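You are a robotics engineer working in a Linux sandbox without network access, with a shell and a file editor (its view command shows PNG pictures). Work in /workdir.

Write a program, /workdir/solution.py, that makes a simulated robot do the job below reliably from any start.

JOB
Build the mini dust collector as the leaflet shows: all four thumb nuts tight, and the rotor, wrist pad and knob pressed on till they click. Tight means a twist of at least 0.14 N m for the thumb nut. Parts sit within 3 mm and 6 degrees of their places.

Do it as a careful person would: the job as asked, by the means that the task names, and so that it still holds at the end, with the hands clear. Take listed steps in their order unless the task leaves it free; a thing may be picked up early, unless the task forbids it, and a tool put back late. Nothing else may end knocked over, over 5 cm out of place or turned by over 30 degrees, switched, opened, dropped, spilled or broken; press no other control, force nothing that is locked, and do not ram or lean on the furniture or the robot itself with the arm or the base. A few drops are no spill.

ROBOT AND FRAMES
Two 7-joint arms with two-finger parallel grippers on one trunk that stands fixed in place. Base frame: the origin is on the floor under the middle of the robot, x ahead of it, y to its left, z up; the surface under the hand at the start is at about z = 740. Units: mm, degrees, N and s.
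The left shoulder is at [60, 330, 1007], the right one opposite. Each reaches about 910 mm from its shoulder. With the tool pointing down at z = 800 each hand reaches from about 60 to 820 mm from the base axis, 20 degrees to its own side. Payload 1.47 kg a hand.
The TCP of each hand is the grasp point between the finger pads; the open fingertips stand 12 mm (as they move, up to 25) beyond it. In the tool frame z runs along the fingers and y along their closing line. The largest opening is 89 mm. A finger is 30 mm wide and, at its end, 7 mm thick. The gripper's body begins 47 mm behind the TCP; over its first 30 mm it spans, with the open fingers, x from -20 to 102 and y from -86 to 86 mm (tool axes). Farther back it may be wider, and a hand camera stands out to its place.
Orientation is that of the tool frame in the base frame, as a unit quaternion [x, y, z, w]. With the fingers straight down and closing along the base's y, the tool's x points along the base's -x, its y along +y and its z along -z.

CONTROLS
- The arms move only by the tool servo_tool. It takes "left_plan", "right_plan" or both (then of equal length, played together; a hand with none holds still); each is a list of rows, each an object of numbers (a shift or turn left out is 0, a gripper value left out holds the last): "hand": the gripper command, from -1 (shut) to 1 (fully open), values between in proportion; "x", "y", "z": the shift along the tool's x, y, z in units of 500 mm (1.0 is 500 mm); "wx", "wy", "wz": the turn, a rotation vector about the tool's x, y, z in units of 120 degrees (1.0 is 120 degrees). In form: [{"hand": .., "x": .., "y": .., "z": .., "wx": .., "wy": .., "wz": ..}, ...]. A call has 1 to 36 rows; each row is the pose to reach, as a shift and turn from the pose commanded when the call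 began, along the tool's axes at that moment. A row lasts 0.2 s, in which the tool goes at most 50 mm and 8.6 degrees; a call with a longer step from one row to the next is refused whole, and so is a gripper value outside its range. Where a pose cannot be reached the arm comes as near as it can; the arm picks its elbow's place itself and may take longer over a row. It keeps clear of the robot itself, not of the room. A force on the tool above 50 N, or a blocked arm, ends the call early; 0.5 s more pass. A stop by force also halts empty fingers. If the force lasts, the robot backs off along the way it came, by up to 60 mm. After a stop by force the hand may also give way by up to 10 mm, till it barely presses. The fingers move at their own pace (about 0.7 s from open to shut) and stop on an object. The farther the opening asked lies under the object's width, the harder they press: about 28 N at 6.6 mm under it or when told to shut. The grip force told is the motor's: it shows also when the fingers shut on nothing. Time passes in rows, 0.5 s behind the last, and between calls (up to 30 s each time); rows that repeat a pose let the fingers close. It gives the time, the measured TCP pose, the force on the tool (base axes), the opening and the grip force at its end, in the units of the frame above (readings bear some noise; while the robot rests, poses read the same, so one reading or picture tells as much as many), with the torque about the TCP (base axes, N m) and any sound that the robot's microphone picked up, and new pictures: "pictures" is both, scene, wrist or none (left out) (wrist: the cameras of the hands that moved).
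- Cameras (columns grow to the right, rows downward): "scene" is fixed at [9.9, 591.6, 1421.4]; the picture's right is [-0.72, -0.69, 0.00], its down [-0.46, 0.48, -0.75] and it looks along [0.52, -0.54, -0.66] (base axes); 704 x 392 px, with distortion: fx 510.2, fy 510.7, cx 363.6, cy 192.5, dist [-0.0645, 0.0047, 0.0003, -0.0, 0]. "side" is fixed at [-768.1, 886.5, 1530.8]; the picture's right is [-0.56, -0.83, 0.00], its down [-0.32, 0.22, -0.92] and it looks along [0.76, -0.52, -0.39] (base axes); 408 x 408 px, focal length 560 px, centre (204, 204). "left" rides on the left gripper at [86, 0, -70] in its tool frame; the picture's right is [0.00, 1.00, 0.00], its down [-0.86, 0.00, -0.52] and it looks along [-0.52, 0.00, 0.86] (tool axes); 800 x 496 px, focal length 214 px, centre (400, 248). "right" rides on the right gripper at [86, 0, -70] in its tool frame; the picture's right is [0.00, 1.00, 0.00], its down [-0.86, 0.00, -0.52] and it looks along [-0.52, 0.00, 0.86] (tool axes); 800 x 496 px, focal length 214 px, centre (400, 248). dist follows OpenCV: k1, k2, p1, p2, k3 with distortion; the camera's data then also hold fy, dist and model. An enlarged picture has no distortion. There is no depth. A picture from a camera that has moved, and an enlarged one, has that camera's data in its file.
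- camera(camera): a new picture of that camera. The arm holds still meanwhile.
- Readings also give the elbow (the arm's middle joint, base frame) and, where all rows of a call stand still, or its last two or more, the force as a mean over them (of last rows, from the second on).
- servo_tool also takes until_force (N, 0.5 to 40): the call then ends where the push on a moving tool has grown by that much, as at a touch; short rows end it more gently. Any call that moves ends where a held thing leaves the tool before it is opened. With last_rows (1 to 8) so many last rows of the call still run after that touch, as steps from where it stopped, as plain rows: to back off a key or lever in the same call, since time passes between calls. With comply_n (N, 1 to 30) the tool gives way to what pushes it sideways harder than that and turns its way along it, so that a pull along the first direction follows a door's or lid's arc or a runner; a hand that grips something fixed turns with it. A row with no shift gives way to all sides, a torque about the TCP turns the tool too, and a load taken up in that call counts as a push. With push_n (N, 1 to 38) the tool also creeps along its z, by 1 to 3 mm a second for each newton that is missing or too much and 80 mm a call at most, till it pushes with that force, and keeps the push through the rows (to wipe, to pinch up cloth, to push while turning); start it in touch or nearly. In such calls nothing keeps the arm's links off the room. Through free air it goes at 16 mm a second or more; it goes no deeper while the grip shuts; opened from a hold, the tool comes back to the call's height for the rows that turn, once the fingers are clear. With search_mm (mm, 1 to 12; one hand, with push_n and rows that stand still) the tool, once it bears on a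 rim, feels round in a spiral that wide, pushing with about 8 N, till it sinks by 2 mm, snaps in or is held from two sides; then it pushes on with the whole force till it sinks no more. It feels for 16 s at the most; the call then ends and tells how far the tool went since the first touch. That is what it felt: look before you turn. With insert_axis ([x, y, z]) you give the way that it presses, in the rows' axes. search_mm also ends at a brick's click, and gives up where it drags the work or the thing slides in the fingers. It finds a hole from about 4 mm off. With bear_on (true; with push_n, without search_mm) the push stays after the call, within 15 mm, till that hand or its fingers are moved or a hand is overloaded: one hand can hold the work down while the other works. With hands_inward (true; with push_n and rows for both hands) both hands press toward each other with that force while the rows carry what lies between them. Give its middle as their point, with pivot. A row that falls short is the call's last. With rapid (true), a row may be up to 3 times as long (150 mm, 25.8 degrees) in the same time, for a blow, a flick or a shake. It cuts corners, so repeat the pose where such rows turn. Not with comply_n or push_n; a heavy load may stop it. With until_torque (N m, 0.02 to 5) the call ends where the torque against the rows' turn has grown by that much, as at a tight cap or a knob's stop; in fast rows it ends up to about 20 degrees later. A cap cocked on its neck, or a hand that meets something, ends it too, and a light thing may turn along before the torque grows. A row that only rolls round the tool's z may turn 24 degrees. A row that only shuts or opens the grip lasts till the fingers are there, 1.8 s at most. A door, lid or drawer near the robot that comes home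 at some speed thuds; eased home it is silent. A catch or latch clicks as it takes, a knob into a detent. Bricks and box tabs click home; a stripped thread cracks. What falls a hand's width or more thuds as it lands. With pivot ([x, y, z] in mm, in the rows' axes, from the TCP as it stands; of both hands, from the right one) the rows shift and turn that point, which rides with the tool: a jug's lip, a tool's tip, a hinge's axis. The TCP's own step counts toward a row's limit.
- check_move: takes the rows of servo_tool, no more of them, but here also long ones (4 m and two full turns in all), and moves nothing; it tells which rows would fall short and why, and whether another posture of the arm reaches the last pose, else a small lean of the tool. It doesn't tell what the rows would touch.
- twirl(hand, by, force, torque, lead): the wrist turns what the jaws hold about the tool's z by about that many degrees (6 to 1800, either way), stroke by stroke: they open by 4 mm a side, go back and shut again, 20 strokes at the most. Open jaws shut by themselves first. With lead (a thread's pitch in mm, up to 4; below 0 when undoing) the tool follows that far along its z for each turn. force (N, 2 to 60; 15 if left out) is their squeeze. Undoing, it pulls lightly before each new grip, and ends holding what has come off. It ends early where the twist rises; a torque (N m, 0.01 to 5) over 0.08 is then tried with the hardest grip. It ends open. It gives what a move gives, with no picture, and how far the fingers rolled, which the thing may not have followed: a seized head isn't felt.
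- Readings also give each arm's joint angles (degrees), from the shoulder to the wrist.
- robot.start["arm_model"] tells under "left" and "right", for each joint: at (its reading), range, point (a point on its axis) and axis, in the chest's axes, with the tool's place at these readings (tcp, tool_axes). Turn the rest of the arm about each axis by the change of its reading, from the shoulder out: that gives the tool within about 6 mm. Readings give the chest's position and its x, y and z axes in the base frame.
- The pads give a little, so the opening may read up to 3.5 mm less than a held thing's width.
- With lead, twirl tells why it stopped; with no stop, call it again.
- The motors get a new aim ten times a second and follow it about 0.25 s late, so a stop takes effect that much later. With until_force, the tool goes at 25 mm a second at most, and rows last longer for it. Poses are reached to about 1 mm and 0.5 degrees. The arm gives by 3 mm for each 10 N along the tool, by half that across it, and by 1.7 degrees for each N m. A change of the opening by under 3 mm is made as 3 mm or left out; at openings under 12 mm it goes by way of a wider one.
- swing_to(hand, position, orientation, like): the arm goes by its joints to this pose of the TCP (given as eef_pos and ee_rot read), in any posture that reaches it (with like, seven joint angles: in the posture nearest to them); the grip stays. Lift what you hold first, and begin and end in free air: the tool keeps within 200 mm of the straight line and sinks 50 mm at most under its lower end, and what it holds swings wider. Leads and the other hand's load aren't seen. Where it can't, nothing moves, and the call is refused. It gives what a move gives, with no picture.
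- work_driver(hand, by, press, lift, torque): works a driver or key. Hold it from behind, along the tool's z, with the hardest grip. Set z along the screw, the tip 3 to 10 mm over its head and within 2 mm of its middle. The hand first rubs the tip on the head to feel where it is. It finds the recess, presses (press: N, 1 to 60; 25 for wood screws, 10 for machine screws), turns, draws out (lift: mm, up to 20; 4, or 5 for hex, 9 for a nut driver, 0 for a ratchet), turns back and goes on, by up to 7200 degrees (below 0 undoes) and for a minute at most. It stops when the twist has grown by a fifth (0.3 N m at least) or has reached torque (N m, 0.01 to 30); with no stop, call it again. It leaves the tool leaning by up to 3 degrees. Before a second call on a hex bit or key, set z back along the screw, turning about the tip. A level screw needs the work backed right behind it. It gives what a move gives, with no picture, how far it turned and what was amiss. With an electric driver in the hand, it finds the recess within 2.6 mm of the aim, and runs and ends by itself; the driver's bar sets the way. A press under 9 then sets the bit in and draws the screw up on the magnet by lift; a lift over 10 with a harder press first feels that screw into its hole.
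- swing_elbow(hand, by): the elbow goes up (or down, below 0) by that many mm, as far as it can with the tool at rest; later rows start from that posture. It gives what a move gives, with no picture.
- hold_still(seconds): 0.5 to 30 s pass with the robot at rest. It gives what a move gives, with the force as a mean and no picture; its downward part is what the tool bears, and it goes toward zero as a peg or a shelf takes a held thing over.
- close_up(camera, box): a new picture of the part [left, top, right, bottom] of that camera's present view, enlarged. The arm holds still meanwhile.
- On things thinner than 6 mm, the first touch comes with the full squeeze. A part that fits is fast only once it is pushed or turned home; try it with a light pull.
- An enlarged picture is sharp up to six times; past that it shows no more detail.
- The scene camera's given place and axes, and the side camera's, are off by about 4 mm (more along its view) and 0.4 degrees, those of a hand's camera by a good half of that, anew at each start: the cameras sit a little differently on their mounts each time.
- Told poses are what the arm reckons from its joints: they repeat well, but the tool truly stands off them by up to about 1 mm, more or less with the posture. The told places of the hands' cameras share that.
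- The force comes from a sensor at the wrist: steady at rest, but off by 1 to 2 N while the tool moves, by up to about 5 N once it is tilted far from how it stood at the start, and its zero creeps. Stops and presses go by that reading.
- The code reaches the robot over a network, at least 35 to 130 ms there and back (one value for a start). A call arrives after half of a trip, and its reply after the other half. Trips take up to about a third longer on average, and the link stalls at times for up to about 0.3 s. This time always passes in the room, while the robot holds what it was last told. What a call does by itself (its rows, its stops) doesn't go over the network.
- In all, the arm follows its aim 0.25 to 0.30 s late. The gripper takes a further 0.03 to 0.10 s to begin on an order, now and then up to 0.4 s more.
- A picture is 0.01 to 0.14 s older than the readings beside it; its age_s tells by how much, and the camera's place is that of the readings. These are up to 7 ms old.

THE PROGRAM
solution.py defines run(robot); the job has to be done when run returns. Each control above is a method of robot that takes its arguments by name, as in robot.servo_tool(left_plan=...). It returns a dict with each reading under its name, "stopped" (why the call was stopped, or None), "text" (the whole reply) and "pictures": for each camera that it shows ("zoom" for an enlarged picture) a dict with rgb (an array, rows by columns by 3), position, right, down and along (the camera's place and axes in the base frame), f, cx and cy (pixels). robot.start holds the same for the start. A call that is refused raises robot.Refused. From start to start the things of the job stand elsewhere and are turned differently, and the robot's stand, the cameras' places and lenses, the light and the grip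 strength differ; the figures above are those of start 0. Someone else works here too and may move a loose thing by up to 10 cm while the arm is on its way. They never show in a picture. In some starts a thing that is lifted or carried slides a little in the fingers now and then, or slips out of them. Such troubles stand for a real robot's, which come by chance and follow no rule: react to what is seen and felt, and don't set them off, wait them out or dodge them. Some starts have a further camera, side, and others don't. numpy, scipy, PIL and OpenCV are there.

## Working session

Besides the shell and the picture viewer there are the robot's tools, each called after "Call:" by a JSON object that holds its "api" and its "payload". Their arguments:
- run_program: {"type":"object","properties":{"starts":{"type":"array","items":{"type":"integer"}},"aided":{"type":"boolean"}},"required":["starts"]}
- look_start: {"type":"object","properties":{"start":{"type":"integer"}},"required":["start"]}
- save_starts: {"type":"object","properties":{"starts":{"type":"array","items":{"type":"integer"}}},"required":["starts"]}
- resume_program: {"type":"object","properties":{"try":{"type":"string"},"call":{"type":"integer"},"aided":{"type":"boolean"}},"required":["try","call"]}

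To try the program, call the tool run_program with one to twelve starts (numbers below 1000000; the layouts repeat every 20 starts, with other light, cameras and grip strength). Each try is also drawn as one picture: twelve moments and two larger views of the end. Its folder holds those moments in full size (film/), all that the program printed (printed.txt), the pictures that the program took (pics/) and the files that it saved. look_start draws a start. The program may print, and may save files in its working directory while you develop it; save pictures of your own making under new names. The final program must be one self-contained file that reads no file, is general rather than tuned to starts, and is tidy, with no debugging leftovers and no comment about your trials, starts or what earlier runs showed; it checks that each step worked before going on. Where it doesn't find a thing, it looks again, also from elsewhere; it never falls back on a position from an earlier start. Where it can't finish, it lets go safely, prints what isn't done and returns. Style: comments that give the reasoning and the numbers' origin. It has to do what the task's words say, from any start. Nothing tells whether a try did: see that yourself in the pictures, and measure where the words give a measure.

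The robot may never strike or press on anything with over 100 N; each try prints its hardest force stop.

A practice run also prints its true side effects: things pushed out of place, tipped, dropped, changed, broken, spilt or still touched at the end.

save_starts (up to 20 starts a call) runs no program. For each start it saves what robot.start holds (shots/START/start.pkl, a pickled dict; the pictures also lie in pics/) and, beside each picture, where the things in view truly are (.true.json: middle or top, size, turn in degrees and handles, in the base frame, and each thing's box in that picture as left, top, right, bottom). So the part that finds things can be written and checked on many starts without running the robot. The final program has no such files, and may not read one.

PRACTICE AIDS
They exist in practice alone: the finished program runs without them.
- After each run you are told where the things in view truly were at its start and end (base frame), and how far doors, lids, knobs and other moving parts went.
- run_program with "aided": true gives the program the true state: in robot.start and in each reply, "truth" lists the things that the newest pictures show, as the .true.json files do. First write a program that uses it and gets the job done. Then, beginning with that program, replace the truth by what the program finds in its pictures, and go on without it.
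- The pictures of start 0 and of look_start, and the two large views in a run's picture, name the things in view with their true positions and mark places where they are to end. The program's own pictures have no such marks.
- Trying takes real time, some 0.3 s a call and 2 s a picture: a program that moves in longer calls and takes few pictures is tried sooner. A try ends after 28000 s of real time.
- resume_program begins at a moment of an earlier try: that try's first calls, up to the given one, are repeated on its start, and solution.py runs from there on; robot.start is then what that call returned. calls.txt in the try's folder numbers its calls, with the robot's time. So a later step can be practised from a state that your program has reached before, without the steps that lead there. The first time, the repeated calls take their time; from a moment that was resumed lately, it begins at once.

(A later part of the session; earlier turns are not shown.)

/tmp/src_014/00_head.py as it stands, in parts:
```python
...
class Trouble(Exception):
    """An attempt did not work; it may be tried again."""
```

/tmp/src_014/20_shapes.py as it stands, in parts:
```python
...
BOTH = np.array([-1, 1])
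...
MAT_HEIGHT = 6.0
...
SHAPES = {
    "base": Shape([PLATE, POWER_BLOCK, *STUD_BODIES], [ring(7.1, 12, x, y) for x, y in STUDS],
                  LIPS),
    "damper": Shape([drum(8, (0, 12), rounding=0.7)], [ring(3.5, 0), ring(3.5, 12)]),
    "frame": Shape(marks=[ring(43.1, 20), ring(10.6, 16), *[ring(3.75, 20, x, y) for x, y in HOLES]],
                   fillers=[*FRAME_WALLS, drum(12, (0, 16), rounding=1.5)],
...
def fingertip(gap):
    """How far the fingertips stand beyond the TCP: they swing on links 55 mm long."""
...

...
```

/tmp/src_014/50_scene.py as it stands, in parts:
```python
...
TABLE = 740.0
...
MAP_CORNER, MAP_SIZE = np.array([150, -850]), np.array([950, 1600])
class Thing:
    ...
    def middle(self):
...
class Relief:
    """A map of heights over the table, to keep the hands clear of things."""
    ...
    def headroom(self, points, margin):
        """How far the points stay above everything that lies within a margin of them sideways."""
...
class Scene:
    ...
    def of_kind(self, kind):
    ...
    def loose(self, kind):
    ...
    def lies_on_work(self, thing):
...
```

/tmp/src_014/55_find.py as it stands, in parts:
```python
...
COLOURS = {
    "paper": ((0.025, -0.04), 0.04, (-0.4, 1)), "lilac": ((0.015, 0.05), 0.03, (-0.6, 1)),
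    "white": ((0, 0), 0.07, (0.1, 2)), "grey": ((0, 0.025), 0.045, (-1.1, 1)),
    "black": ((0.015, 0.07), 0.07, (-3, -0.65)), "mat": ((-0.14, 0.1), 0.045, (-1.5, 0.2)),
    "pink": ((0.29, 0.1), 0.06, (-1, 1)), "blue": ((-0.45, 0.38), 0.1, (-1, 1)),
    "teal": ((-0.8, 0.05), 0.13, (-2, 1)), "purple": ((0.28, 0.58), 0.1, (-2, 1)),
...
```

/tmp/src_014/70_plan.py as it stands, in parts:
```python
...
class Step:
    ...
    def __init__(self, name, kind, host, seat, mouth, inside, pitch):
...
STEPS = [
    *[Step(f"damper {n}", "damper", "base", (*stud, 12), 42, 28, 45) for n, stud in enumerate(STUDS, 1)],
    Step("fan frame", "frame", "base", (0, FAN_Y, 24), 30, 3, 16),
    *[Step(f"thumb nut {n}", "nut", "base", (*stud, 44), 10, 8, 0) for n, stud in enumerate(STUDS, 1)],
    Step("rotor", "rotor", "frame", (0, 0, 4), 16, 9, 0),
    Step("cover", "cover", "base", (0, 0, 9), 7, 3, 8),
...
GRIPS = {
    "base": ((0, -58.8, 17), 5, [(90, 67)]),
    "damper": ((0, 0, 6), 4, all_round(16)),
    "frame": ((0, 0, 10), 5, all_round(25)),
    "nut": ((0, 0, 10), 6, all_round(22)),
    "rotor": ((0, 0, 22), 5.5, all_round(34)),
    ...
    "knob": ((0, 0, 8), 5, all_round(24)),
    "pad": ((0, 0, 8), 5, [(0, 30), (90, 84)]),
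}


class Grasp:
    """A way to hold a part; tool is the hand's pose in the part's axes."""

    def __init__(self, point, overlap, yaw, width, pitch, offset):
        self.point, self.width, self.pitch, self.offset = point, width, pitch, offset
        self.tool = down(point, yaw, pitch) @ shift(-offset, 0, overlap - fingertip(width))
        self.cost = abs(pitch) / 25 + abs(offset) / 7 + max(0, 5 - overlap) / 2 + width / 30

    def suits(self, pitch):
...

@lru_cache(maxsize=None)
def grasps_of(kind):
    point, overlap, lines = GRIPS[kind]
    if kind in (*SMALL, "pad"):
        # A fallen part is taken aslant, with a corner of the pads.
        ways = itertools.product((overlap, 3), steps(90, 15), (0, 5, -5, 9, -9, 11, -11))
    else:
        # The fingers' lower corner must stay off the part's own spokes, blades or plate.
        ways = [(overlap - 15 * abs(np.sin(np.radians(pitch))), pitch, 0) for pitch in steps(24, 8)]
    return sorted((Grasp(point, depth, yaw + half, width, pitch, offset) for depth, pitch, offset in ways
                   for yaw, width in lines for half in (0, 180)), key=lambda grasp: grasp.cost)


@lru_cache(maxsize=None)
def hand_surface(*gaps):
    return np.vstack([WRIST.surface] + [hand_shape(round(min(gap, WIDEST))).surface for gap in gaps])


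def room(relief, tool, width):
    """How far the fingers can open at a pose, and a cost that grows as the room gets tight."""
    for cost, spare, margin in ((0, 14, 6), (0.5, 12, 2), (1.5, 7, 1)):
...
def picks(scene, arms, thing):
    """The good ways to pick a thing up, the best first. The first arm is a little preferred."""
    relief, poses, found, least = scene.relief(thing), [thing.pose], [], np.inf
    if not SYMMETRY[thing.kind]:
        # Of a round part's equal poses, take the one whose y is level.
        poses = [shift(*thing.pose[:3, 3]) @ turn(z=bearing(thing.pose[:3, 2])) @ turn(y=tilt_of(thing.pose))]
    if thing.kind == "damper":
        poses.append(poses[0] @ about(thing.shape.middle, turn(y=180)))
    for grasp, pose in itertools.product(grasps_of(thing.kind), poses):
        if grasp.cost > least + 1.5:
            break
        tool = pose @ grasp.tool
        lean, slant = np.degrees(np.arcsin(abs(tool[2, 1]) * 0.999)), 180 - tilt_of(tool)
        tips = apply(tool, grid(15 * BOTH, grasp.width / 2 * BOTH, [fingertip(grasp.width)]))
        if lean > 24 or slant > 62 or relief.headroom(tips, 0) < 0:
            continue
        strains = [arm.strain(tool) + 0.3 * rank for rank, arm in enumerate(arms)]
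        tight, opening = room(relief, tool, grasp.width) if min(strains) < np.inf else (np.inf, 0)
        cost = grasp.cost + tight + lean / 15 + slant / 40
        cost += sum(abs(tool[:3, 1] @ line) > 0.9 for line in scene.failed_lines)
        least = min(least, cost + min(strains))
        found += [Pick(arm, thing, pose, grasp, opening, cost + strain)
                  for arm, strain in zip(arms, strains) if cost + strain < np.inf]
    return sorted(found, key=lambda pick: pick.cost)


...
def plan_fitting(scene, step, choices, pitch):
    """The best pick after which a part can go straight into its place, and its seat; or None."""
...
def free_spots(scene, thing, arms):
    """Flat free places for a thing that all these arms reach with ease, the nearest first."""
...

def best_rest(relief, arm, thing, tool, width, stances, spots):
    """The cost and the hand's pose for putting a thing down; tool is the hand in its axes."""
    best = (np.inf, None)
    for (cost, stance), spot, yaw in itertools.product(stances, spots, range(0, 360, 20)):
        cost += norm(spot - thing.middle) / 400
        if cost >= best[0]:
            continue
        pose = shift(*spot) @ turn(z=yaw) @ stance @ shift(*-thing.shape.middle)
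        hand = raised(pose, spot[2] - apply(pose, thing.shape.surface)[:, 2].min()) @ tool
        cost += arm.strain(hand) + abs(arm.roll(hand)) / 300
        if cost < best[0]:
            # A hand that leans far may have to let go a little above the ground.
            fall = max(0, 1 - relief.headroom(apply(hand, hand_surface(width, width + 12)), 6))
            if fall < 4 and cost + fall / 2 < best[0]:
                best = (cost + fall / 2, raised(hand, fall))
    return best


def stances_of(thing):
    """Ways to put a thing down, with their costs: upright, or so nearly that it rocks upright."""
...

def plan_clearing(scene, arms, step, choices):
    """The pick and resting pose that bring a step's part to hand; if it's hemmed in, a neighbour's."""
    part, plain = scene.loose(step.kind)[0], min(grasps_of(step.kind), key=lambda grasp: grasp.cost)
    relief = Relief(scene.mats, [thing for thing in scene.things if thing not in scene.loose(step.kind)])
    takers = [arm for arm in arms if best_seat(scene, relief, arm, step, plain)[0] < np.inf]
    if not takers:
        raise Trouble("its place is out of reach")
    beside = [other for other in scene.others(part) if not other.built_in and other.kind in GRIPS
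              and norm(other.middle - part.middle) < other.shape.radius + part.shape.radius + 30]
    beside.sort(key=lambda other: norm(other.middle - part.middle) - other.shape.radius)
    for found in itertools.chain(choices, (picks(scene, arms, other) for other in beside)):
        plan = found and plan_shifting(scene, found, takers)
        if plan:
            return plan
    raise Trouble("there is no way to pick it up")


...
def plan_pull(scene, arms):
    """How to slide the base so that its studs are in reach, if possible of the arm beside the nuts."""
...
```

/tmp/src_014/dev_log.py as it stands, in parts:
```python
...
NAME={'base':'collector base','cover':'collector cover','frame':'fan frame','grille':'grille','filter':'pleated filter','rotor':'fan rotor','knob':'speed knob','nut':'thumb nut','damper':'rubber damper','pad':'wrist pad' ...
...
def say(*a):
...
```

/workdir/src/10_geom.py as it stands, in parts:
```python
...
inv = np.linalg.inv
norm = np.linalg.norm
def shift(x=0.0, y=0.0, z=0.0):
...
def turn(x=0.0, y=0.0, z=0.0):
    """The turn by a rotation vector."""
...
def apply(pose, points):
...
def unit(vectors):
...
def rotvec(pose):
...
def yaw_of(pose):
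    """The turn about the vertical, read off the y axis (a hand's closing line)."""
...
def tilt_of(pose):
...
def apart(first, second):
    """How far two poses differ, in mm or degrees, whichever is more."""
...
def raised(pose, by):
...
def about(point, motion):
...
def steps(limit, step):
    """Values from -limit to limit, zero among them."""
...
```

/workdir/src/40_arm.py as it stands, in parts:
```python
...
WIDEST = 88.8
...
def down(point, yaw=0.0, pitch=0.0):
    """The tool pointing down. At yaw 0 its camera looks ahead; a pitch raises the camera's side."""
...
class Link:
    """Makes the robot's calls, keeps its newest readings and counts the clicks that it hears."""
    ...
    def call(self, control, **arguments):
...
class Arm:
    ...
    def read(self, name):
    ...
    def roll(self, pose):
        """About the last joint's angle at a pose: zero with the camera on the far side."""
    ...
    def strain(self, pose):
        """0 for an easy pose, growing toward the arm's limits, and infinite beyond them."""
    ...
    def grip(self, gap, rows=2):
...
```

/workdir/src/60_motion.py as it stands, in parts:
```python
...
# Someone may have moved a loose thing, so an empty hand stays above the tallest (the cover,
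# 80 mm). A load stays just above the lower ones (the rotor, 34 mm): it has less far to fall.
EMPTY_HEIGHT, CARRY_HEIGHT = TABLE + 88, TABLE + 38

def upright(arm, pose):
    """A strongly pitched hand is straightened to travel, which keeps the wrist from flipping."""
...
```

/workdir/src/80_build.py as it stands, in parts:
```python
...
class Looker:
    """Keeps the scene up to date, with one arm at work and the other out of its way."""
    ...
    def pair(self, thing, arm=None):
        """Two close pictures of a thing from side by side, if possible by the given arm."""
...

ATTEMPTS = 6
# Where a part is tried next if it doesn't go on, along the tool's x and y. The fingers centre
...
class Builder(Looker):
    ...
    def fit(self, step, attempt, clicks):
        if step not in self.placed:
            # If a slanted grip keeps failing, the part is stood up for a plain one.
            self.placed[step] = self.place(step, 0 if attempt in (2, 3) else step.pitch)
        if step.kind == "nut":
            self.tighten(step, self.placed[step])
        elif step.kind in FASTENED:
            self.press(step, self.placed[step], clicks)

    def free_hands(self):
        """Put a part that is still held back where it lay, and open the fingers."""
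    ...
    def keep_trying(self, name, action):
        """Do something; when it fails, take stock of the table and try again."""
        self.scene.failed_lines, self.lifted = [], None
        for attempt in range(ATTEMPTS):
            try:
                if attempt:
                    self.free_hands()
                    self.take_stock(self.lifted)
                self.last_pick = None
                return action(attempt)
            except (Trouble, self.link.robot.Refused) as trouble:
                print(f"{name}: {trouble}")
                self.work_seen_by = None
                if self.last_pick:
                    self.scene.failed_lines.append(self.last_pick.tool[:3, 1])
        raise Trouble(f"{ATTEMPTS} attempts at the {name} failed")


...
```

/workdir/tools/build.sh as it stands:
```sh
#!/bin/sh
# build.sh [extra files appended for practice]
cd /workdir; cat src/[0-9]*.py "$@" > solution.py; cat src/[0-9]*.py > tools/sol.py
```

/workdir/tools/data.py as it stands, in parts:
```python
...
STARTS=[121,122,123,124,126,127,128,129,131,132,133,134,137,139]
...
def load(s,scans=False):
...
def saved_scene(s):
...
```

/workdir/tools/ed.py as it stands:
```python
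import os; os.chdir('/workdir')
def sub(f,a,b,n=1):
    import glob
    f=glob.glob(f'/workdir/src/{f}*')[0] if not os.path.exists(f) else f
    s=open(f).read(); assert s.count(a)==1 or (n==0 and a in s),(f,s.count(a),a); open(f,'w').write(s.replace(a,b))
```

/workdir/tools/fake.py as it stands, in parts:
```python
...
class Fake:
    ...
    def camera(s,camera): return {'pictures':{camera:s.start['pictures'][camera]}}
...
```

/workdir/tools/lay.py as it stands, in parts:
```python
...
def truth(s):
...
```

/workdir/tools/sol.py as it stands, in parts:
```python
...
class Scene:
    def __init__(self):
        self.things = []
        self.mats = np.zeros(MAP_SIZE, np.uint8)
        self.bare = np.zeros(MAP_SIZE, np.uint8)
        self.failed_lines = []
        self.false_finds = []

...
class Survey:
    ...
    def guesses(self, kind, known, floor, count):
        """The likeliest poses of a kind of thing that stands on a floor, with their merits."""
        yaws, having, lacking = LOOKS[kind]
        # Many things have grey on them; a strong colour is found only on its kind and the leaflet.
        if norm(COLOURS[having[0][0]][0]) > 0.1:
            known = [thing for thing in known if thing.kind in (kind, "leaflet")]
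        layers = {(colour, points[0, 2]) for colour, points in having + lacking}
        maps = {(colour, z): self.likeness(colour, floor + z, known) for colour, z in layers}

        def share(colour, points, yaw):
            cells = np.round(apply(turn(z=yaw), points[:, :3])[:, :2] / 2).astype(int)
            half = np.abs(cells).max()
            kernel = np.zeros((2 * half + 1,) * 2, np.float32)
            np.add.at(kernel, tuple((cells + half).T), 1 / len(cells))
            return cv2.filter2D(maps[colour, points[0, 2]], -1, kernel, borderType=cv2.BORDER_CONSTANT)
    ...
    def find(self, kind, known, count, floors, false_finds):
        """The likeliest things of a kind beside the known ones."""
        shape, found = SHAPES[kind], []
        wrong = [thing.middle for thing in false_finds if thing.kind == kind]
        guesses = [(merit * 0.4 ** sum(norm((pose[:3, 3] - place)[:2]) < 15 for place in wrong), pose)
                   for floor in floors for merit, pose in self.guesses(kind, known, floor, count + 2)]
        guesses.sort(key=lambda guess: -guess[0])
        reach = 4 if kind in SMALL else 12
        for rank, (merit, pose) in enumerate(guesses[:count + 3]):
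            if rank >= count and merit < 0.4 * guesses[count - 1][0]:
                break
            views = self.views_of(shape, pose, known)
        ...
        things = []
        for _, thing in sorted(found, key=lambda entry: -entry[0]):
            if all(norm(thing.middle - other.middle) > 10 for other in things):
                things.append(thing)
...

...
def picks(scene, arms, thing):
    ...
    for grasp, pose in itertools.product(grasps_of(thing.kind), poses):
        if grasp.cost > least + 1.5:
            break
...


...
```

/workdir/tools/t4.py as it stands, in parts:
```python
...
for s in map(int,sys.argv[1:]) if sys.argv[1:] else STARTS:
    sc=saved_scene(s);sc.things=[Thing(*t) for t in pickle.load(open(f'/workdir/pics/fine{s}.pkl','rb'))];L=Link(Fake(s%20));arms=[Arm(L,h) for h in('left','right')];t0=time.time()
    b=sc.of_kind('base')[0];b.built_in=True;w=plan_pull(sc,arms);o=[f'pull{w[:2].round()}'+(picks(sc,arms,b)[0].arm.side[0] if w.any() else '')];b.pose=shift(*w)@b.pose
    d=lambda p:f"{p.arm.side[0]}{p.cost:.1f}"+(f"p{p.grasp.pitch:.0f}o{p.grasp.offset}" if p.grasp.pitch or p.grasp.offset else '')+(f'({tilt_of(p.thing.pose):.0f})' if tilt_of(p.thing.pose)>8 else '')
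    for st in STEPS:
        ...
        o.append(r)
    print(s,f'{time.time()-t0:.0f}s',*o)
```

```bash
cd /workdir; PYTHONPATH=$PYTHONPATH:tools python3 - <<'E'
from ed import *
sub('70','''    def __init__(self, point, overlap, yaw, width, pitch, offset):
        self.point, self.width, self.pitch, self.offset = point, width, pitch, offset
        self.tool = down(point, yaw, pitch) @ shift(-offset, 0, overlap - fingertip(width))
        self.cost = abs(pitch) / 25 + abs(offset) / 7 + max(0, 5 - overlap) / 2 + width / 30
''','''    def __init__(self, point, width, yaw, overlap, pitch, offset, roll=0):
        self.point, self.width, self.overlap, self.pitch, self.offset = point, width, overlap, pitch, offset
        self.tool = down(point, yaw, pitch) @ turn(z=roll) @ shift(-offset, 0, overlap - fingertip(width))
        self.cost = (abs(pitch) + abs(roll)) / 25 + abs(offset) / 7 + max(0, 5 - overlap) / 2 + width / 30
''')
a=open('src/70_plan.py').read()
i=a.index('@lru_cache(maxsize=None)\ndef grasps_of');j=a.index('@lru_cache(maxsize=None)\ndef hand_surface')
a=a[:i]+'''@lru_cache(maxsize=None)
def grasps_of(kind):
    (point, overlap, lines), shape, grasps = GRIPS[kind], SHAPES[kind], []
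    lines = [(yaw + half, width) for yaw, width in lines for half in (0, 180)]
    if kind in ROCKING:
        # A fallen part is taken aslant, with a corner of the pads.
        ways = list(itertools.product((overlap, 3), steps(180, 15), (0, 5, -5, 9, -9, 11, -11)))
        # In a cranny it is taken by what stands over a mat's top, or by its two faces.
        ways += [(height - MAT_HEIGHT - 1.5, pitch, offset) for offset in (0, 9, -9)
                 for height, pitch in ((point[2], 0), (shape.size[2] - point[2], 180))]
        grasps = [Grasp(shape.middle, shape.size[2], yaw, depth, 90, offset, roll) for yaw, _ in lines
                  for depth in (3, -1) for offset in (0, 9, -9) for roll in 90 * BOTH]
    else:
        # The fingers' lower corner must stay off the part's own spokes, blades or plate.
        ways = [(overlap - 15 * abs(np.sin(np.radians(pitch))), pitch, 0) for pitch in steps(24, 8)]
    grasps += [Grasp(point, width, yaw, *way) for way in ways for yaw, width in lines]
    return sorted(grasps, key=lambda grasp: grasp.cost)


'''+a[j:]
i=a.index('def best_rest(');j=a.index('def plan_clearing(')
a=a[:i]+'''def stances_of(thing, grasp):
    """How a held part may be turned when it is put down, with the costs, the cheapest first."""
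    stances = []
    for pitch in {np.clip(grasp.pitch, -60, 60), *steps(60, 15)}:
        stance = down((0, 0, 0), 0, pitch) @ inv(grasp.tool)
        tilt, height = round(tilt_of(stance)), np.ptp(apply(stance, thing.shape.corners)[:, 2])
        # On its side or head it needs another go, but it's in the open or half turned over.
        cost = tilt / 15 if tilt <= ROCKING.get(thing.kind, 0) or tilt in (90, 180) else np.inf
        if height < thing.shape.size[2] + 25:
            stances.append((cost + abs(pitch) / 100, shift(*-apply(stance, thing.shape.middle)) @ stance))
    return sorted(stances, key=lambda entry: entry[0])


def best_rest(relief, pick, spots, limit):
    """The cost and the hand's pose for putting a picked part down, if that costs less than a limit."""
    arm, thing, grasp, best = pick.arm, pick.thing, pick.grasp, (limit, None)
    for (cost, stance), spot, yaw in itertools.product(stances_of(thing, grasp), spots, range(0, 360, 20)):
        cost += norm(spot - thing.middle) / 400
        if cost >= best[0]:
            continue
        pose = shift(*spot) @ turn(z=yaw) @ stance
        hand = raised(pose, spot[2] - apply(pose, thing.shape.surface)[:, 2].min()) @ grasp.tool
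        cost += arm.strain(hand) + abs(arm.roll(hand)) / 300
        if cost < best[0]:
            # A hand that leans far may have to let go a little above the ground.
            fall = max(0, 1 - relief.headroom(apply(hand, hand_surface(grasp.width, grasp.width + 12)), 6))
            if fall < 4 and cost + fall / 2 < best[0]:
                best = (cost + fall / 2, raised(hand, fall))
    return best


def plan_shifting(scene, choices, takers):
    """The best pick and resting pose to stand a part where one of the takers gets a plain grip."""
    thing = choices[0].thing
    relief, best, tried = scene.relief(thing), (np.inf, None), set()
    spots = {arm: free_spots(scene, thing, [arm] if arm in takers else [arm, takers[0]])[:60:5]
             for arm in {pick.arm for pick in choices}}
    for pick in choices:
        alike = (pick.arm, pick.grasp.pitch, pick.grasp.offset, pick.grasp.cost)
        if pick.cost < best[0] and alike not in tried:
            tried.add(alike)
            cost, rest = best_rest(relief, pick, spots[pick.arm], best[0] - pick.cost)
            if rest is not None:
                best = (pick.cost + cost, (pick, rest))
    return best[1]


'''+a[j:]
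open('src/70_plan.py','w').write(a)
sub('70','''    "pad": ((0, 0, 8), 5, [(0, 30), (90, 84)]),
}
''','''    "pad": ((0, 0, 8), 5, [(0, 30), (90, 84)]),
}
# Let go at these tilts, about half of those at which they would topple, parts rock upright.
ROCKING = {"damper": 30, "nut": 15, "knob": 30, "pad": 30}
''')
sub('70','''    for grasp, pose in itertools.product(grasps_of(thing.kind), poses):
''','''    failed = [pick for pick in scene.failed_picks if norm(apply(pick.pose, thing.shape.middle) - thing.middle) < 15]
    for grasp, pose in itertools.product(grasps_of(thing.kind), poses):
''')
sub('70','''        if lean > 24 or slant > 62 or relief.headroom(tips, 0) < 0:
            continue
        strains = [arm.strain(tool) + 0.3 * rank for rank, arm in enumerate(arms)]
''','''        if slant > 62 or relief.headroom(tips, 0) < 0:
            continue
        strains = [arm.strain(tool) + 0.3 * rank + 0.7 * sum(pick.arm is arm for pick in failed)
                   for rank, arm in enumerate(arms)]
''')
sub('70','''        cost += sum(abs(tool[:3, 1] @ line) > 0.9 for line in scene.failed_lines)
''','''        cost += sum(abs(tool[:3, 1] @ pick.tool[:3, 1]) > 0.9 for pick in failed)
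        cost += sum(apart(tool, pick.tool) < 10 for pick in failed)
''')
sub('50','self.failed_lines = []','self.failed_picks = []')
sub('80','self.scene.failed_lines, self.lifted','self.scene.failed_picks, self.lifted')
sub('80','self.scene.failed_lines.append(self.last_pick.tool[:3, 1])','self.scene.failed_picks.append(self.last_pick)')
E
sh tools/build.sh; cat > tools/t6.py <<'E'
"""planner stress test: a small part dropped anywhere near its way, in any stance"""
from data import *
from fake import Fake
rng=np.random.default_rng(int(sys.argv[1]));N=int(sys.argv[2]);kinds=sys.argv[3:] or['damper','nut','knob','pad']
d=lambda p:f"{p.arm.side[0]}{p.cost:.1f}"+(f"p{p.grasp.pitch:.0f}o{p.grasp.offset}d{p.grasp.overlap}w{p.grasp.width:.0f}" if p.grasp.pitch or p.grasp.offset else '')+f'({tilt_of(p.thing.pose):.0f})'
for n in range(N):
    s=int(rng.choice(STARTS));kind=kinds[n%len(kinds)]
    sc=saved_scene(s);sc.things=[Thing(*t) for t in pickle.load(open(f'/workdir/pics/fine{s}.pkl','rb'))];L=Link(Fake(s%20));arms=[Arm(L,h) for h in('left','right')];t0=time.time()
    b=sc.of_kind('base')[0];b.built_in=True;b.pose=shift(*plan_pull(sc,arms))@b.pose
    st0=[x for x in STEPS if x.kind==kind][-1]
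    for st in STEPS[:STEPS.index(st0)]: th=sc.loose(st.kind)[0];th.pose=sc.of_kind(st.host)[0].pose@st.seat;th.built_in=True
    st=st0;th=sc.loose(kind)[0];a=th.middle;g=apply(sc.of_kind(st.host)[0].pose@st.seat,(0,0,0));R=sc.relief(th);tilt=rng.choice([0,90,90,180])
    while 1:
        c=a+(g-a)*rng.random()+rng.normal(0,35,3);P=shift(c[0],c[1],0)@turn(z=rng.random()*360)@turn(x=tilt)@shift(*-th.shape.middle)
        P=raised(P,-R.headroom(apply(P,th.shape.surface),0));lo=apply(P,th.shape.surface)[:,2].min()
        if all(R.headroom(np.array([[c[0]+u,c[1]+v,lo]]),0)<.6 for u in(-3,3) for v in(-3,3)): break
    th.pose=raised(P,rng.normal(0,.4));r=f'{s} {kind} t{tilt} at {c[:2].round()} h{lo-740:.0f} w{apply(inv(b.pose),c)[:2].round()}: '
    for i in range(5):
        ch=[c for c in[picks(sc,arms,th)] if c];pl=[p for p in(plan_fitting(sc,st,c,st.pitch) for c in ch) if p and not sc.lies_on_work(th)]
        if pl: r+=d(pl[0][0]);break
        try: p,rest=plan_clearing(sc,arms,st,ch)
        except Trouble as e: r+='!!'+str(e);break
        t=p.thing;r+=(t.kind if t is not th else '')+d(p)+' > ';P=rest@inv(p.grasp.tool);c=apply(P,t.shape.middle);fl=740+6*sc.mats[tuple(np.int32(c[:2]-MAP_CORNER))].item()
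        t.pose=raised(P,fl-apply(P,t.shape.surface)[:,2].min()) if tilt_of(P)>60 else shift(*c[:2],fl)@turn(z=yaw_of(P))
    else: r+='!!loop'
    print(r,f'{time.time()-t0:.0f}s',flush=True)
E
cd tools; (timeout 500 python3 t6.py 1 40 > /tmp/a.txt 2>&1 & timeout 500 python3 t4.py > /tmp/b.txt 2>&1; wait); cut -c1-170 /tmp/a.txt; cut -c1-250 /tmp/b.txt
```

```text
128 damper t90 at [566. -52.] h8 w[-29.  48.]: l7.1p90o-11d4w16(90) > l1.0(0) 3s
134 nut t90 at [512. 269.] h6 w[-309.   -2.]: l6.2p-30o-9d3w22(90) > l0.7(0) 4s
133 knob t180 at [560.  70.] h81 w[-31. -25.]: l8.0p180o0d5w24(180) > l8.0p-180o0d5w24(180) > l8.0p-180o0d5w24(180) > l8.0p-180o0d5w24(180) > l8.0p-180o0d5w24(180) > !!lo
126 pad t0 at [552.  85.] h6 w[-197.    2.]: l1.0(0) 0s
137 damper t90 at [613. 244.] h6 w[-261.   44.]: r6.6p-45o-11d3w16(90) > l1.0(0) 4s
131 nut t90 at [543. 105.] h0 w[-137.   21.]: r6.5p-30o-11d3w22(90) > l0.7(0) 3s
137 knob t0 at [524.  49.] h80 w[-64. -40.]: l0.8(0) > l0.8(0) 1s
126 pad t90 at [583.  10.] h6 w[-125.   38.]: l8.7p90o0d3w16(90) > l7.1p90o-5d5w84(90) > l2.8(0) > l1.5(0) 3s
133 damper t180 at [527. 339.] h6 w[-301.  -49.]: l1.0(180) 1s
129 nut t0 at [673. 109.] h0 w[-129.  115.]: l0.7(0) 0s
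133 knob t90 at [574.  95.] h81 w[-56. -10.]: r5.1p-30o-9d5w24(90) > l0.8(0) 4s
129 pad t0 at [669. 307.] h6 w[-327.  111.]: l1.0(0) 0s
137 damper t0 at [589.  26.] h8 w[-42.  25.]: l2.5(0) > l1.0(0) 2s
139 nut t180 at [509. -26.] h0 w[-107.   33.]: l10.5p-165o-9d3w22(180) > l8.9p-180o0d3w22(180) > l8.9p180o0d3w22(180) > l8.9p180o0d3w22(180) > l8.9p180o0d3w22(180) > !!lo
128 knob t180 at [ 484. -108.] h80 w[ 38. -25.]: l8.0p-180o0d5w24(180) > l8.0p-180o0d5w24(180) > l8.0p-180o0d5w24(180) > l8.0p-180o0d5w24(180) > l8.0p-180o0d5w24(180) > !
128 pad t90 at [565.  76.] h6 w[-156.   29.]: l6.5p-30o-5d5w84(90) > l1.0(0) 1s
129 damper t90 at [671. -41.] h0 w[ 21. 114.]: r6.3p90o-9d4w16(90) > r1.8(0) 5s
129 nut t0 at [536. 293.] h6 w[-313.  -22.]: l0.7(0) 0s
134 knob t0 at [515. 120.] h6 w[-160.   -9.]: l0.8(0) 0s
128 pad t0 at [641. 191.] h6 w[-280.   88.]: l1.0(0) 0s
126 damper t90 at [447. 214.] h0 w[-319. -109.]: r6.2p90o-9d4w16(90) > r1.3(0) 4s
134 nut t90 at [512.  97.] h6 w[-137.  -13.]: l4.8p-90o0d6w22(90) > r6.1p75o-5d3w22(90) > l0.7(0) 8s
124 knob t90 at [551. 260.] h6 w[-336.   19.]: l5.2p-30o-9d5w24(90) > l0.8(0) 4s
122 pad t90 at [679. 201.] h6 w[-324.  132.]: l6.4p-30o-5d5w84(90) > l1.0(0) 2s
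133 damper t90 at [520. 367.] h6 w[-329.  -54.]: l5.9p-45o-11d4w16(90) > l1.0(0) 6s
121 nut t90 at [476. 288.] h6 w[-278.  -28.]: l5.8p75o-5d3w22(90) > l0.7(0) 2s
122 knob t0 at [ 493. -106.] h80 w[-10. -42.]: l2.0p0o-5d5w24(0) > l0.8(0) 1s
133 pad t0 at [652. 363.] h6 w[-321.   77.]: l1.0(0) 0s
127 damper t0 at [464. 153.] h0 w[-247.  -24.]: l2.2p0o5d4w16(0) 1s
134 nut t90 at [607. 114.] h6 w[-148.   83.]: l5.6p-45o-5d3w22(90) > l0.7(0) 4s
123 knob t90 at [535. 211.] h6 w[-327.   39.]: l5.2p-30o-9d5w24(90) > l0.8(0) 5s
124 pad t90 at [604. 206.] h6 w[-284.   75.]: l6.0p60o0d5w84(90) > l1.0(0) 2s
134 damper t90 at [562. -34.] h9 w[-3. 28.]: l5.9p90o-9d4w16(90) > l1.0(0) 7s
133 nut t180 at [671.  65.] h17 w[-22.  86.]: l10.5p-180o-11d3w22(180) > l8.9p-180o0d3w22(180) > l8.9p-180o0d3w22(180) > l8.9p-180o0d3w22(180) > l8.9p-180o0d3w22(180) > !
127 knob t90 at [436.  41.] h6 w[-135.  -54.]: l7.5p90o-5d3w24(90) > l0.8(0) 2s
124 pad t90 at [548. 128.] h6 w[-203.   24.]: l6.0p60o0d5w84(90) > l1.0(0) 2s
123 damper t180 at [534. -10.] h6 w[-106.   50.]: l1.5(180) 1s
128 nut t90 at [552.  25.] h6 w[-103.   23.]: r6.3p-30o-9d3w22(90) > l0.7(0) 3s
133 knob t180 at [588. 218.] h6 w[-178.    8.]: l8.0p-180o0d5w24(180) > l8.0p-180o0d5w24(180) > l8.0p-180o0d5w24(180) > l8.0p-180o0d5w24(180) > l8.0p-180o0d5w24(180) > !!
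121 pad t180 at [508. 219.] h6 w[-208.    1.]: l8.2p-180o0d5w30(180) > l8.2p-180o0d5w30(180) > l8.2p-180o0d5w30(180) > l8.2p-180o0d5w30(180) > l8.2p-180o0d5w30(180) > !!l
121 10s pull[0. 0.] da:l1.0 da:l1.0 da:l1.0 da:l4.4p15o5(39) fr:l0.8 nu:l0.7/240 nu:l0.7/240 nu:l0.7/240 nu:l0.7/240 ro:l1.1 co:l1.9 fi:r1.0 gr:r0.7 kn:l1.3 pa:l1.0
122 9s pull[-108.   19.]r da:l1.0 da:l1.0 da:l1.5 da:l3.1p15o0(34) fr:l0.8 nu:l0.7/240 nu:l0.7/240 nu:l0.7/240 nu:nul0.7>r1.0/240 ro:l1.1 co:r2.2 fi:r1.3 gr:r1.0 kn:l1.3 pa:l1.0
123 9s pull[-118.   21.]l da:l1.0 da:l1.0 da:l2.8p0o-9 da:r5.7p-30o-11(89) fr:l0.8 nu:l0.7/240 nu:l0.7/240 nu:l0.7/240 nu:l0.7/240 ro:l1.1 co:r2.2 fi:r1.0 gr:r0.7 kn:l1.2(17) pa:l1.2
124 10s pull[-31.  26.]l da:l1.0 da:l1.0 da:l1.0 da:l3.8p0o11(26) fr:l0.8 nu:l0.7/240 nu:l0.7/240 nu:l0.7/240 nu:l0.7/240 ro:l1.1 co:r2.2 fi:r1.0 gr:r0.7 kn:l1.3 pa:l1.0
126 9s pull[-106.   28.]r da:l1.0 da:l1.5 da:l2.6p15o0(33) da:r3.4p0o11 fr:l0.9 nu:l0.7/240 nu:l0.7/240 nu:l0.7/240 nu:nul0.7>r1.0/240 ro:l1.1 co:r2.2 fi:r1.0 gr:r0.7 kn:l1.3 pa:l1.0
127 9s pull[-58.  16.]l da:l1.0 da:l1.0 da:l3.0p15o0(28) da:l3.1p0o11 fr:l0.8 nu:l0.7/240 nu:l0.7/240 nu:l0.7/240 nu:l0.7/240 ro:l1.2 co:r2.2 fi:r1.0 gr:r0.7 kn:l1.3(20) pa:l1.0
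128 14s pull[-120.   10.]l da:l1.0 da:l1.0 da:r6.0p-30o-11(90) da:dar6.6p90o-11(90)>l1.0 fr:l0.8 nu:l0.7/240 nu:l0.7/240 nu:l0.7/240 nu:l1.9/240 ro:l1.2 co:r2.2 fi:r1.1 gr:r1.0 kn:l0.8 pa:l3.7(19)
129 9s pull[-70.   6.]l da:l1.0 da:l1.0 da:l1.0 da:l3.0p15o0(29) fr:l0.8 nu:l0.7/240 nu:l0.7/240 nu:l0.7/240 nu:l0.7/240 ro:l1.1 co:l2.0 fi:r1.0 gr:r0.7 kn:l0.8 pa:pal3.5p15o0(18)>l1.0
131 13s pull[0. 0.] da:l1.0 da:l2.2p0o-5 da:l3.0p15o0(30) da:dar6.8p90o-11(90)>r1.3 fr:l0.8 nu:l0.7/240 nu:l0.7/240 nu:l0.7/240 nu:l0.8/240 ro:l1.1 co:l1.9 fi:r1.3 gr:r1.0 kn:l1.3 pa:l1.0
132 16s pull[-106.   28.]l da:l1.0 da:l1.0 da:l5.8p-30o-11(90) da:dal6.0p-45o-11(88)>l1.0 fr:l0.8 nu:l0.7/240 nu:l0.7/240 nu:l0.7/240 nu:l0.7/240 ro:l1.1 co:r2.2 fi:r1.1 gr:r0.7 kn:l0.8 pa:l1.0
133 7s pull[-79.  14.]l da:l1.0 da:l1.0 da:l1.0 da:l1.0 fr:l0.8 nu:l0.7/240 nu:l0.7/240 nu:l0.7/240 nu:l0.7/240 ro:l1.1 co:r2.2 fi:r1.2 gr:r0.7 kn:l0.9 pa:l2.2(13)
134 19s pull[-15.  13.]l da:l1.0 da:l1.0 da:l5.6p0o9 da:dal6.2p90o-11(89)>l1.0 fr:l0.8 nu:l0.7/240 nu:l0.7/240 nu:l0.7/240 nu:nul5.8p75o-5(90)>l0.7/240 ro:l1.2 co:l2.0 fi:r1.0 gr:r0.7 kn:l1.3 pa:l1.0
137 8s pull[-159.   14.]r da:l1.0 da:l1.0 da:l1.0 da:l6.2p-30o-11(90) fr:l1.1 nu:l0.7/240 nu:l0.7/240 nu:l0.7/240 nu:l0.7/240 ro:l1.1 co:r2.2 fi:r1.2 gr:r0.7 kn:l1.8(22) pa:pal5.3p15o0(8)>l1.0
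139 17s pull[-47.  17.]l da:l2.9p15o0(27) da:r4.4p-15o-11(31) da:r6.5p-45o-11(90) da:dar6.5p90o-11(91)>l1.0 fr:l0.8 nu:l0.7/240 nu:l0.7/240 nu:l0.7/240 nu:l0.7/240 ro:l1.1 co:r2.2 fi:r1.0 gr:r0.7 kn:l1.3 pa:l1.0
```

```bash
cd /workdir; PYTHONPATH=$PYTHONPATH:tools python3 - <<'E'
from ed import *
sub('70','''or tilt in (90, 180) else''','''or tilt in (90, 105, 180) else''')
sub('70','''        # In a cranny it''','''        ways += itertools.product([0], (120, -120), (9, -9, 11, -11))
        # In a cranny it''')
sub('70','if grasp.cost > least + 1.5:','if grasp.cost > 1.2 * least + 1.3:')
E
sh tools/build.sh; cd tools; (timeout 550 python3 t6.py 2 100 > /tmp/a.txt 2>&1 & timeout 550 python3 t6.py 3 100 > /tmp/b.txt 2>&1; wait); cat /tmp/a.txt /tmp/b.txt | wc -l;  cat /tmp/a.txt /tmp/b.txt | grep '!!' | cut -c1-200; echo; grep -h t180 /tmp/a.txt | grep -v damper | head -9| cut -c1-200
```

```text
200
131 knob t180 at [457.  46.] h0 w[-83. -69.]: !!there is no way to pick it up 1s
132 nut t90 at [561. -57.] h9 w[-6. 48.]: !!there is no way to pick it up 1s
129 pad t90 at [576.  78.] h6 w[-98.  19.]: !!there is no way to pick it up 0s
127 nut t90 at [540. -82.] h9 w[-10.  48.]: !!there is no way to pick it up 1s
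126 nut t90 at [ 590. -127.] h9 w[12. 53.]: !!there is no way to pick it up 1s
133 nut t180 at [620. 331.] h6 w[-289.   44.]: l11.4p-120o-11d0w22(180) > l4.7p-90o0d6w22(105) > l4.1p-75o0d6w22(90) > l4.1p-75o0d6w22(90) > l4.1p-75o0d6w22(90) > !!loop 5s
121 nut t90 at [619.  65.] h0 w[-50. 106.]: l7.1p105o-9d6w22(90) > l5.3p105o0d6w22(90) > l5.3p105o0d6w22(90) > l5.3p105o0d6w22(90) > l5.3p105o0d6w22(90) > !!loop 5s
128 nut t90 at [532. -50.] h8 w[-26.  14.]: !!there is no way to pick it up 1s
131 nut t90 at [582. -37.] h9 w[ 7. 51.]: !!there is no way to pick it up 1s
128 nut t180 at [ 535. -104.] h8 w[27. 25.]: !!there is no way to pick it up 1s
133 pad t90 at [692. 342.] h6 w[-298.  116.]: l6.2p-75o0d5w84(90) > l6.2p-75o0d5w84(90) > l6.2p-75o0d5w84(90) > l6.2p-75o0d5w84(90) > l6.2p-75o0d5w84(90) > !!loop 10s
134 damper t90 at [506. -19.] h9 w[-22. -28.]: !!there is no way to pick it up 1s
121 nut t90 at [600.  39.] h16 w[-25.  86.]: !!there is no way to pick it up 1s
133 damper t90 at [491. 262.] h0 w[-225.  -87.]: l7.3p60o11d4w16(90) > l4.6p90o0d4w16(90) > l4.6p90o0d4w16(90) > l4.6p90o0d4w16(90) > l4.6p90o0d4w16(90) > !!loop 26s

124 knob t180 at [471. -23.] h81 w[-48. -44.]: l8.7p120o11d5w24(180) > l6.3p105o0d5w24(105) > l7.2p90o-9d5w24(90) > l0.8(0) 8s
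131 knob t180 at [457.  46.] h0 w[-83. -69.]: !!there is no way to pick it up 1s
121 pad t180 at [460. 135.] h6 w[-126.  -51.]: l8.2p180o0d5w30(180) > l12.1p-135o-9d3w84(180) > r6.9p75o0d5w84(105) > l1.0(0) 4s
124 pad t180 at [479. 110.] h6 w[-181.  -45.]: l10.8p165o0d3w84(180) > l7.0p105o0d5w84(105) > l7.1p90o-5d5w84(90) > l1.0(0) 4s
133 pad t180 at [662.  95.] h81 w[-52.  78.]: r11.9p120o11d5w84(180) > l6.8p-90o0d5w84(105) > r6.7p90o0d5w84(90) > l1.0(0) 4s
132 nut t180 at [495. 116.] h21 w[-178.  -20.]: l10.3p150o-9d3w22(180) > l5.5p-45o-5d3w22(90) > l0.7(0) 7s
133 nut t180 at [620. 331.] h6 w[-289.   44.]: l11.4p-120o-11d0w22(180) > l4.7p-90o0d6w22(105) > l4.1p-75o0d6w22(90) > l4.1p-75o0d6w22(90) > l4.1p-75o0d6w22(90) > !!loop 5s
134 pad t180 at [519. 140.] h6 w[-180.   -3.]: l11.1p-120o-11d5w84(180) > l7.0p105o0d5w84(105) > l7.1p90o-5d5w84(90) > l1.0(0) 4s
122 knob t180 at [ 478. -142.] h80 w[ 27. -56.]: l8.8p-120o-11d5w24(180) > r6.4p-45o-5d3w24(105) > l0.8(0) 8s
```

```bash
cd /workdir; PYTHONPATH=$PYTHONPATH:tools python3 - <<'E'
from ed import *
from lay import truth
print([t for t in truth(8) if t['tilt']][-2:])
sub('70','if grasp.cost > 1.2 * least + 1.3:','if grasp.cost > least + 1.5 and tilt_of(thing.pose) < 60:')
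sub('70','''        if height < thing''','''        cost += 6 * (tilt > max(60, tilt_of(thing.pose) - 30))
        if height < thing''')
sub('70','''takers[0]])[:60:5]''','''takers[0]])''')
sub('70','''            cost, rest = best_rest(relief, pick, spots[pick.arm], best[0] - pick.cost)''','''            few = spots[pick.arm][:30:5] + spots[pick.arm][30:300:30]
            cost, rest = best_rest(relief, pick, few, best[0] - pick.cost)''')
sub('tools/t6.py',"if tilt_of(P)>60 else","if tilt_of(P)>60 and not 100<tilt_of(P)<110 else (lambda Q:raised(Q,fl-apply(Q,t.shape.surface)[:,2].min()))(about(c,turn(*15*unit(np.cross(P[:3,2],[0,0,1]))))@P) if tilt_of(P)>60 else")
E
sh tools/build.sh; cd tools; (timeout 550 python3 t6.py 2 100 > /tmp/a.txt 2>&1 & timeout 550 python3 t6.py 3 100 > /tmp/b.txt 2>&1; wait); cat /tmp/a.txt /tmp/b.txt | wc -l;  cat /tmp/a.txt /tmp/b.txt | grep '!!' | cut -c1-200; cat /tmp/a.txt /tmp/b.txt | awk '{print $NF}' | sort -n | tail -5
```

```text
[{'name': 'thumb nut', 'centre': [522.0, 171.0, 749.0], 'size': [22.0, 22.0, 16.0], 'yaw': 0.0, 'tilt': 8, 'foot_top_z': [739.0, 758.0], 'box': [359, 232, 371, 243]}, {'name': 'wrist pad', 'centre': [663.0, 296.0, 753.0], 'size': [84.0, 30.0, 17.0], 'yaw': 179.0, 'tilt': 19, 'foot_top_z': [740.0, 766.0], 'box': [412, 272, 427, 302]}]
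200
131 knob t180 at [457.  46.] h0 w[-83. -69.]: !!there is no way to pick it up 1s
132 nut t90 at [561. -57.] h9 w[-6. 48.]: !!there is no way to pick it up 1s
129 pad t90 at [576.  78.] h6 w[-98.  19.]: !!there is no way to pick it up 0s
127 nut t90 at [540. -82.] h9 w[-10.  48.]: !!there is no way to pick it up 1s
126 nut t90 at [ 590. -127.] h9 w[12. 53.]: !!there is no way to pick it up 1s
133 nut t180 at [620. 331.] h6 w[-289.   44.]: l11.4p-120o-11d0w22(180) > l4.3p-90o0d6w22(90) > l4.1p-75o0d6w22(90) > l4.1p-75o0d6w22(90) > l4.1p-75o0d6w22(90) > !!loop 7s
121 nut t90 at [619.  65.] h0 w[-50. 106.]: l7.1p105o-9d6w22(90) > l5.3p105o0d6w22(90) > l5.3p105o0d6w22(90) > l5.3p105o0d6w22(90) > l5.3p105o0d6w22(90) > !!loop 7s
128 nut t90 at [532. -50.] h8 w[-26.  14.]: !!there is no way to pick it up 1s
131 nut t90 at [582. -37.] h9 w[ 7. 51.]: !!there is no way to pick it up 1s
128 nut t180 at [ 535. -104.] h8 w[27. 25.]: !!there is no way to pick it up 1s
133 pad t90 at [692. 342.] h6 w[-298.  116.]: l6.2p-75o0d5w84(90) > l6.2p-75o0d5w84(90) > l6.2p-75o0d5w84(90) > l6.2p-75o0d5w84(90) > l6.2p-75o0d5w84(90) > !!loop 9s
134 damper t90 at [506. -19.] h9 w[-22. -28.]: !!there is no way to pick it up 1s
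121 nut t90 at [600.  39.] h16 w[-25.  86.]: !!there is no way to pick it up 1s
10s
10s
10s
10s
12s
```

```bash
cd /workdir; PYTHONPATH=$PYTHONPATH:tools python3 - <<'E'
from ed import *
sub('70','''        cost += arm.strain(hand) + abs(arm.roll(hand)) / 300
''','''        cost += arm.strain(hand) + abs(arm.roll(hand)) / 300
        # The wrist can't get round to a part whose top points away from the arm.
        cost += max(0, pose[:3, 2] @ unit(spot - arm.shoulder))
''')
sub('55','''        guesses.sort(key=lambda guess: -guess[0])
''','''        # A part lies higher up only where something bears it.
        relief, margin = Relief(np.ones(MAP_SIZE), known), round(shape.radius) + 4
        guesses = sorted((guess for guess in guesses if relief.headroom(guess[1][None, :3, 3], margin) < 7),
                         key=lambda guess: -guess[0])
''')
sub('55','''            if all(norm(thing.middle - other.middle) > 10 for other in things):''',
'''            if all(norm((thing.middle - other.middle)[:2]) > 12 for other in things):''')
sub('55','''        # Many things have grey on them; a strong colour is found only on its kind and the leaflet.
        if norm(COLOURS[having[0][0]][0]) > 0.1:
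            known = [thing for thing in known if thing.kind in (kind, "leaflet")]
''','''        # A strong colour is found only on its kind and the leaflet. Many things have grey on them,
        # so for pale parts all are left out but those that the part would lie on.
        pale = norm(COLOURS[having[0][0]][0]) < 0.1
        known = [thing for thing in known if thing.kind in (kind, "leaflet")
                 or pale and (floor < TABLE + MAT_HEIGHT or thing.pose[2, 3] > floor)]
''')
sub('80','ATTEMPTS = 6','ATTEMPTS = 10')
sub('80','0 if attempt in (2, 3) else step.pitch','0 if attempt % 4 > 1 else step.pitch')
sub('60','''A load stays just above the lower ones (the rotor, 34 mm): it has less far to fall.''','''A load stays just above the flat ones (26 mm): it has less far to fall.''')
sub('60','TABLE + 88, TABLE + 38','TABLE + 88, TABLE + 29')
E
cat > src/dev_drop.py <<'E'
def _drops():
    """practice only: let go of parts on their way, to try the recovery"""
    g=globals(); rng=np.random.default_rng(); st=dict(n={},armed=None,lost=None,fails=0)
    LIMIT=dict(damper=2,frame=1,nut=3,rotor=2,cover=1,filter=2,grille=2,knob=2,pad=2)
    f0=Arm.follow
    def follow(self,poses,gap=None):
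        if st['armed'] and self.load and len(poses)>5:
            k=st['armed']; st['armed']=None; st['n'][k]=st['n'].get(k,0)+1; st['lost']=k; st['fails']=-1
            i=int(len(poses)*rng.random()**.6); i=max(1,min(i,len(poses)-2)); w=min(self.gap+30,WIDEST)
            if i>3: f0(self,poses[:i-2])
            rows=poses[max(i-2,0) if i>3 else 0:i+2]; plan=[]
            for j,p in enumerate(rows):
                c=inv(self.aim)@p; plan.append(dict(zip(("x","y","z","wx","wy","wz"),np.concatenate([c[:3,3]/500,rotvec(c)/120]).tolist())))
                if j>=len(rows)-2: plan[-1]['hand']=float(2*w/WIDEST-1)
            self.link.call('servo_tool',**{self.side+'_plan':plan}); self.aim=self.pose
            say('DROP',k,i,len(poses),apply(poses[i-1]@self.hold,self.load.shape.middle).round())
            raise Trouble('dropped for practice')
        return f0(self,poses,gap)
    Arm.follow=follow
    s0=Builder.set_in
    def set_in(self,arm,step,seat):
        if st['n'].get(step.kind,0)<LIMIT[step.kind] and rng.random()<(.35 if step.kind in('damper','nut') else .7): st['armed']=step.kind
        try: return s0(self,arm,step,seat)
        finally: st['armed']=None
    Builder.set_in=set_in
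    t0=Looker.take_stock
    def take_stock(self,lost=None):
        t0(self,lost); k=st['lost']; st['lost']=None; R=self.link.robot
        if k and R.truth:
            R.camera(camera='scene'); T=[t for t in R.truth if t['name']==NAME[k]]
            say('TRUE',k,*[f"{t['centre']} y{t['yaw']} t{t['tilt']} {t['foot_top_z']}" for t in T])
            if len(T)==1 and (T[0]['tilt']>8 or T[0]['foot_top_z'][0]>748):
                th=Thing(k,shift(*T[0]['centre'])@shift(*-SHAPES[k].middle)); keep=self.scene.things
                self.scene.things=[t for t in keep if t.kind!=k]+[Thing(k,raised(th.pose,T[0]['foot_top_z'][1]-T[0]['centre'][2]-SHAPES[k].middle[2]))]
                try: self.pair(th); say('PAIR',k,R._n)
                except Trouble: pass
                pickle.dump(([(t.kind,t.pose,t.built_in) for t in keep],np.packbits(self.scene.mats),np.packbits(self.scene.bare),[a.height_error for a in sorted(self.arms,key=lambda a:a.side)],T[0]),open(f'scene{R._n}.pkl','wb'))
                self.scene.things=keep
    Looker.take_stock=take_stock
    fit0=Builder.fit
    def fit(self,step,attempt,clicks):
        if attempt==0: st['fails']=0
        try: return fit0(self,step,attempt,clicks)
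        except Trouble:
            st['fails']+=1
            if st['fails']<3: raise
            say('SKIP',step.name); _print('SKIP',step.name); self.free_hands()
            if step.kind in('frame','cover'): raise RuntimeError('stop')
    Builder.fit=fit
    g['_print']=print; g['print']=say
_drops()
E
sh tools/build.sh src/dev_log.py src/dev_trace.py src/dev_drop.py; cd tools; (timeout 550 python3 t6.py 2 100 > /tmp/a.txt 2>&1 & timeout 550 python3 t6.py 3 60 > /tmp/b.txt 2>&1; wait); cat /tmp/a.txt /tmp/b.txt | grep '!!loop\|Error' | cut -c1-200; cat t2.py
```

```text
133 nut t180 at [620. 331.] h6 w[-289.   44.]: l11.4p-120o-11d0w22(180) > l4.3p-90o0d6w22(90) > l4.1p-75o0d6w22(90) > l4.1p-75o0d6w22(90) > l4.1p-75o0d6w22(90) > !!loop 7s
121 nut t90 at [619.  65.] h0 w[-50. 106.]: r6.9p-90o9d6w22(90) > r4.6p-90o0d6w22(90) > r4.6p-90o0d6w22(90) > r4.6p-90o0d6w22(90) > r4.6p-90o0d6w22(90) > !!loop 12s
133 pad t90 at [692. 342.] h6 w[-298.  116.]: l6.2p-75o0d5w84(90) > l6.2p-75o0d5w84(90) > l6.2p-75o0d5w84(90) > l6.2p-75o0d5w84(90) > l6.2p-75o0d5w84(90) > !!loop 8s
133 nut t90 at [640. 259.] h0 w[-217.   61.]: l5.4p-90o0d3w22(90) > l4.1p-75o0d6w22(90) > l4.1p-75o0d6w22(90) > l4.1p-75o0d6w22(90) > l4.1p-75o0d6w22(90) > !!loop 8s
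from data import *
def scene_of(S,log=None):
    sv=Survey(S);sc=Scene()
    for k in LOOKS:
        n=4 if k in('nut','damper') else 1;f=sv.find(k,sc.things,n);sc.things+=f[:n]
        if log is not None: log[k]=f
    sv.map_ground(sc);return sc
if __name__=='__main__':
  ims=[]
  for s in map(int,sys.argv[1:]) if sys.argv[1:] else STARTS:
    S,T=load(s);t0=time.time();log={};sc=scene_of(S,log);o=[]
    for k,f in log.items():
        n=4 if k in('nut','damper') else 1;ts=[t for t in T if t['kind']==k]
        e=max([min([norm(x.middle-t['centre']) for x in f[:n]]+[999]) for t in ts]+[0])
        y=abs((yaw_of(f[0].pose)-ts[0]['yaw']+SYMMETRY[k]/2)%SYMMETRY[k]-SYMMETRY[k]/2) if ts and f and SYMMETRY[k] else 0
        o.append(f"{k[:3]} {f[n-1].merit*100 if len(f)>=n else 0:.0f}/{f[n].merit*100 if len(f)>n else 0:.0f} e{e:.0f}"+(f' Y{y:.0f}' if y>2 else ''))
    print(s,f'{time.time()-t0:.0f}s','|'.join(o))
    pickle.dump(([(t.kind,t.pose) for t in sc.things],np.packbits(sc.mats),np.packbits(sc.bare)),open(f'/workdir/pics/scene{s}.pkl','wb'))
    W=[v.mapped(v.uncovered(v.blockers[:1]),746)*v.nearness**4 for v in S];im=np.uint8(sum(w[...,None]*v.mapped(v.rgb[...,::-1],746) for w,v in zip(W,S))/(sum(W)+1e-9)[...,None]).copy()
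    cv2.drawContours(im,cv2.findContours(np.uint8(sc.mats[::2,::2]),0,2)[0],-1,(0,255,255));cv2.drawContours(im,cv2.findContours(np.uint8(sc.bare[::2,::2]),1,2)[0],-1,(255,0,0))
    for t in sc.things: cv2.polylines(im,[cv2.convexHull(np.int32((apply(t.pose,t.shape.corners)[:,1::-1]-MAP_CORNER[::-1])/2+.5))],True,(0,0,255))
    ims.append(cv2.resize(im[470:40:-1,700:50:-1],None,fx=.62,fy=.62,interpolation=cv2.INTER_AREA))
  tile(ims,4)
```

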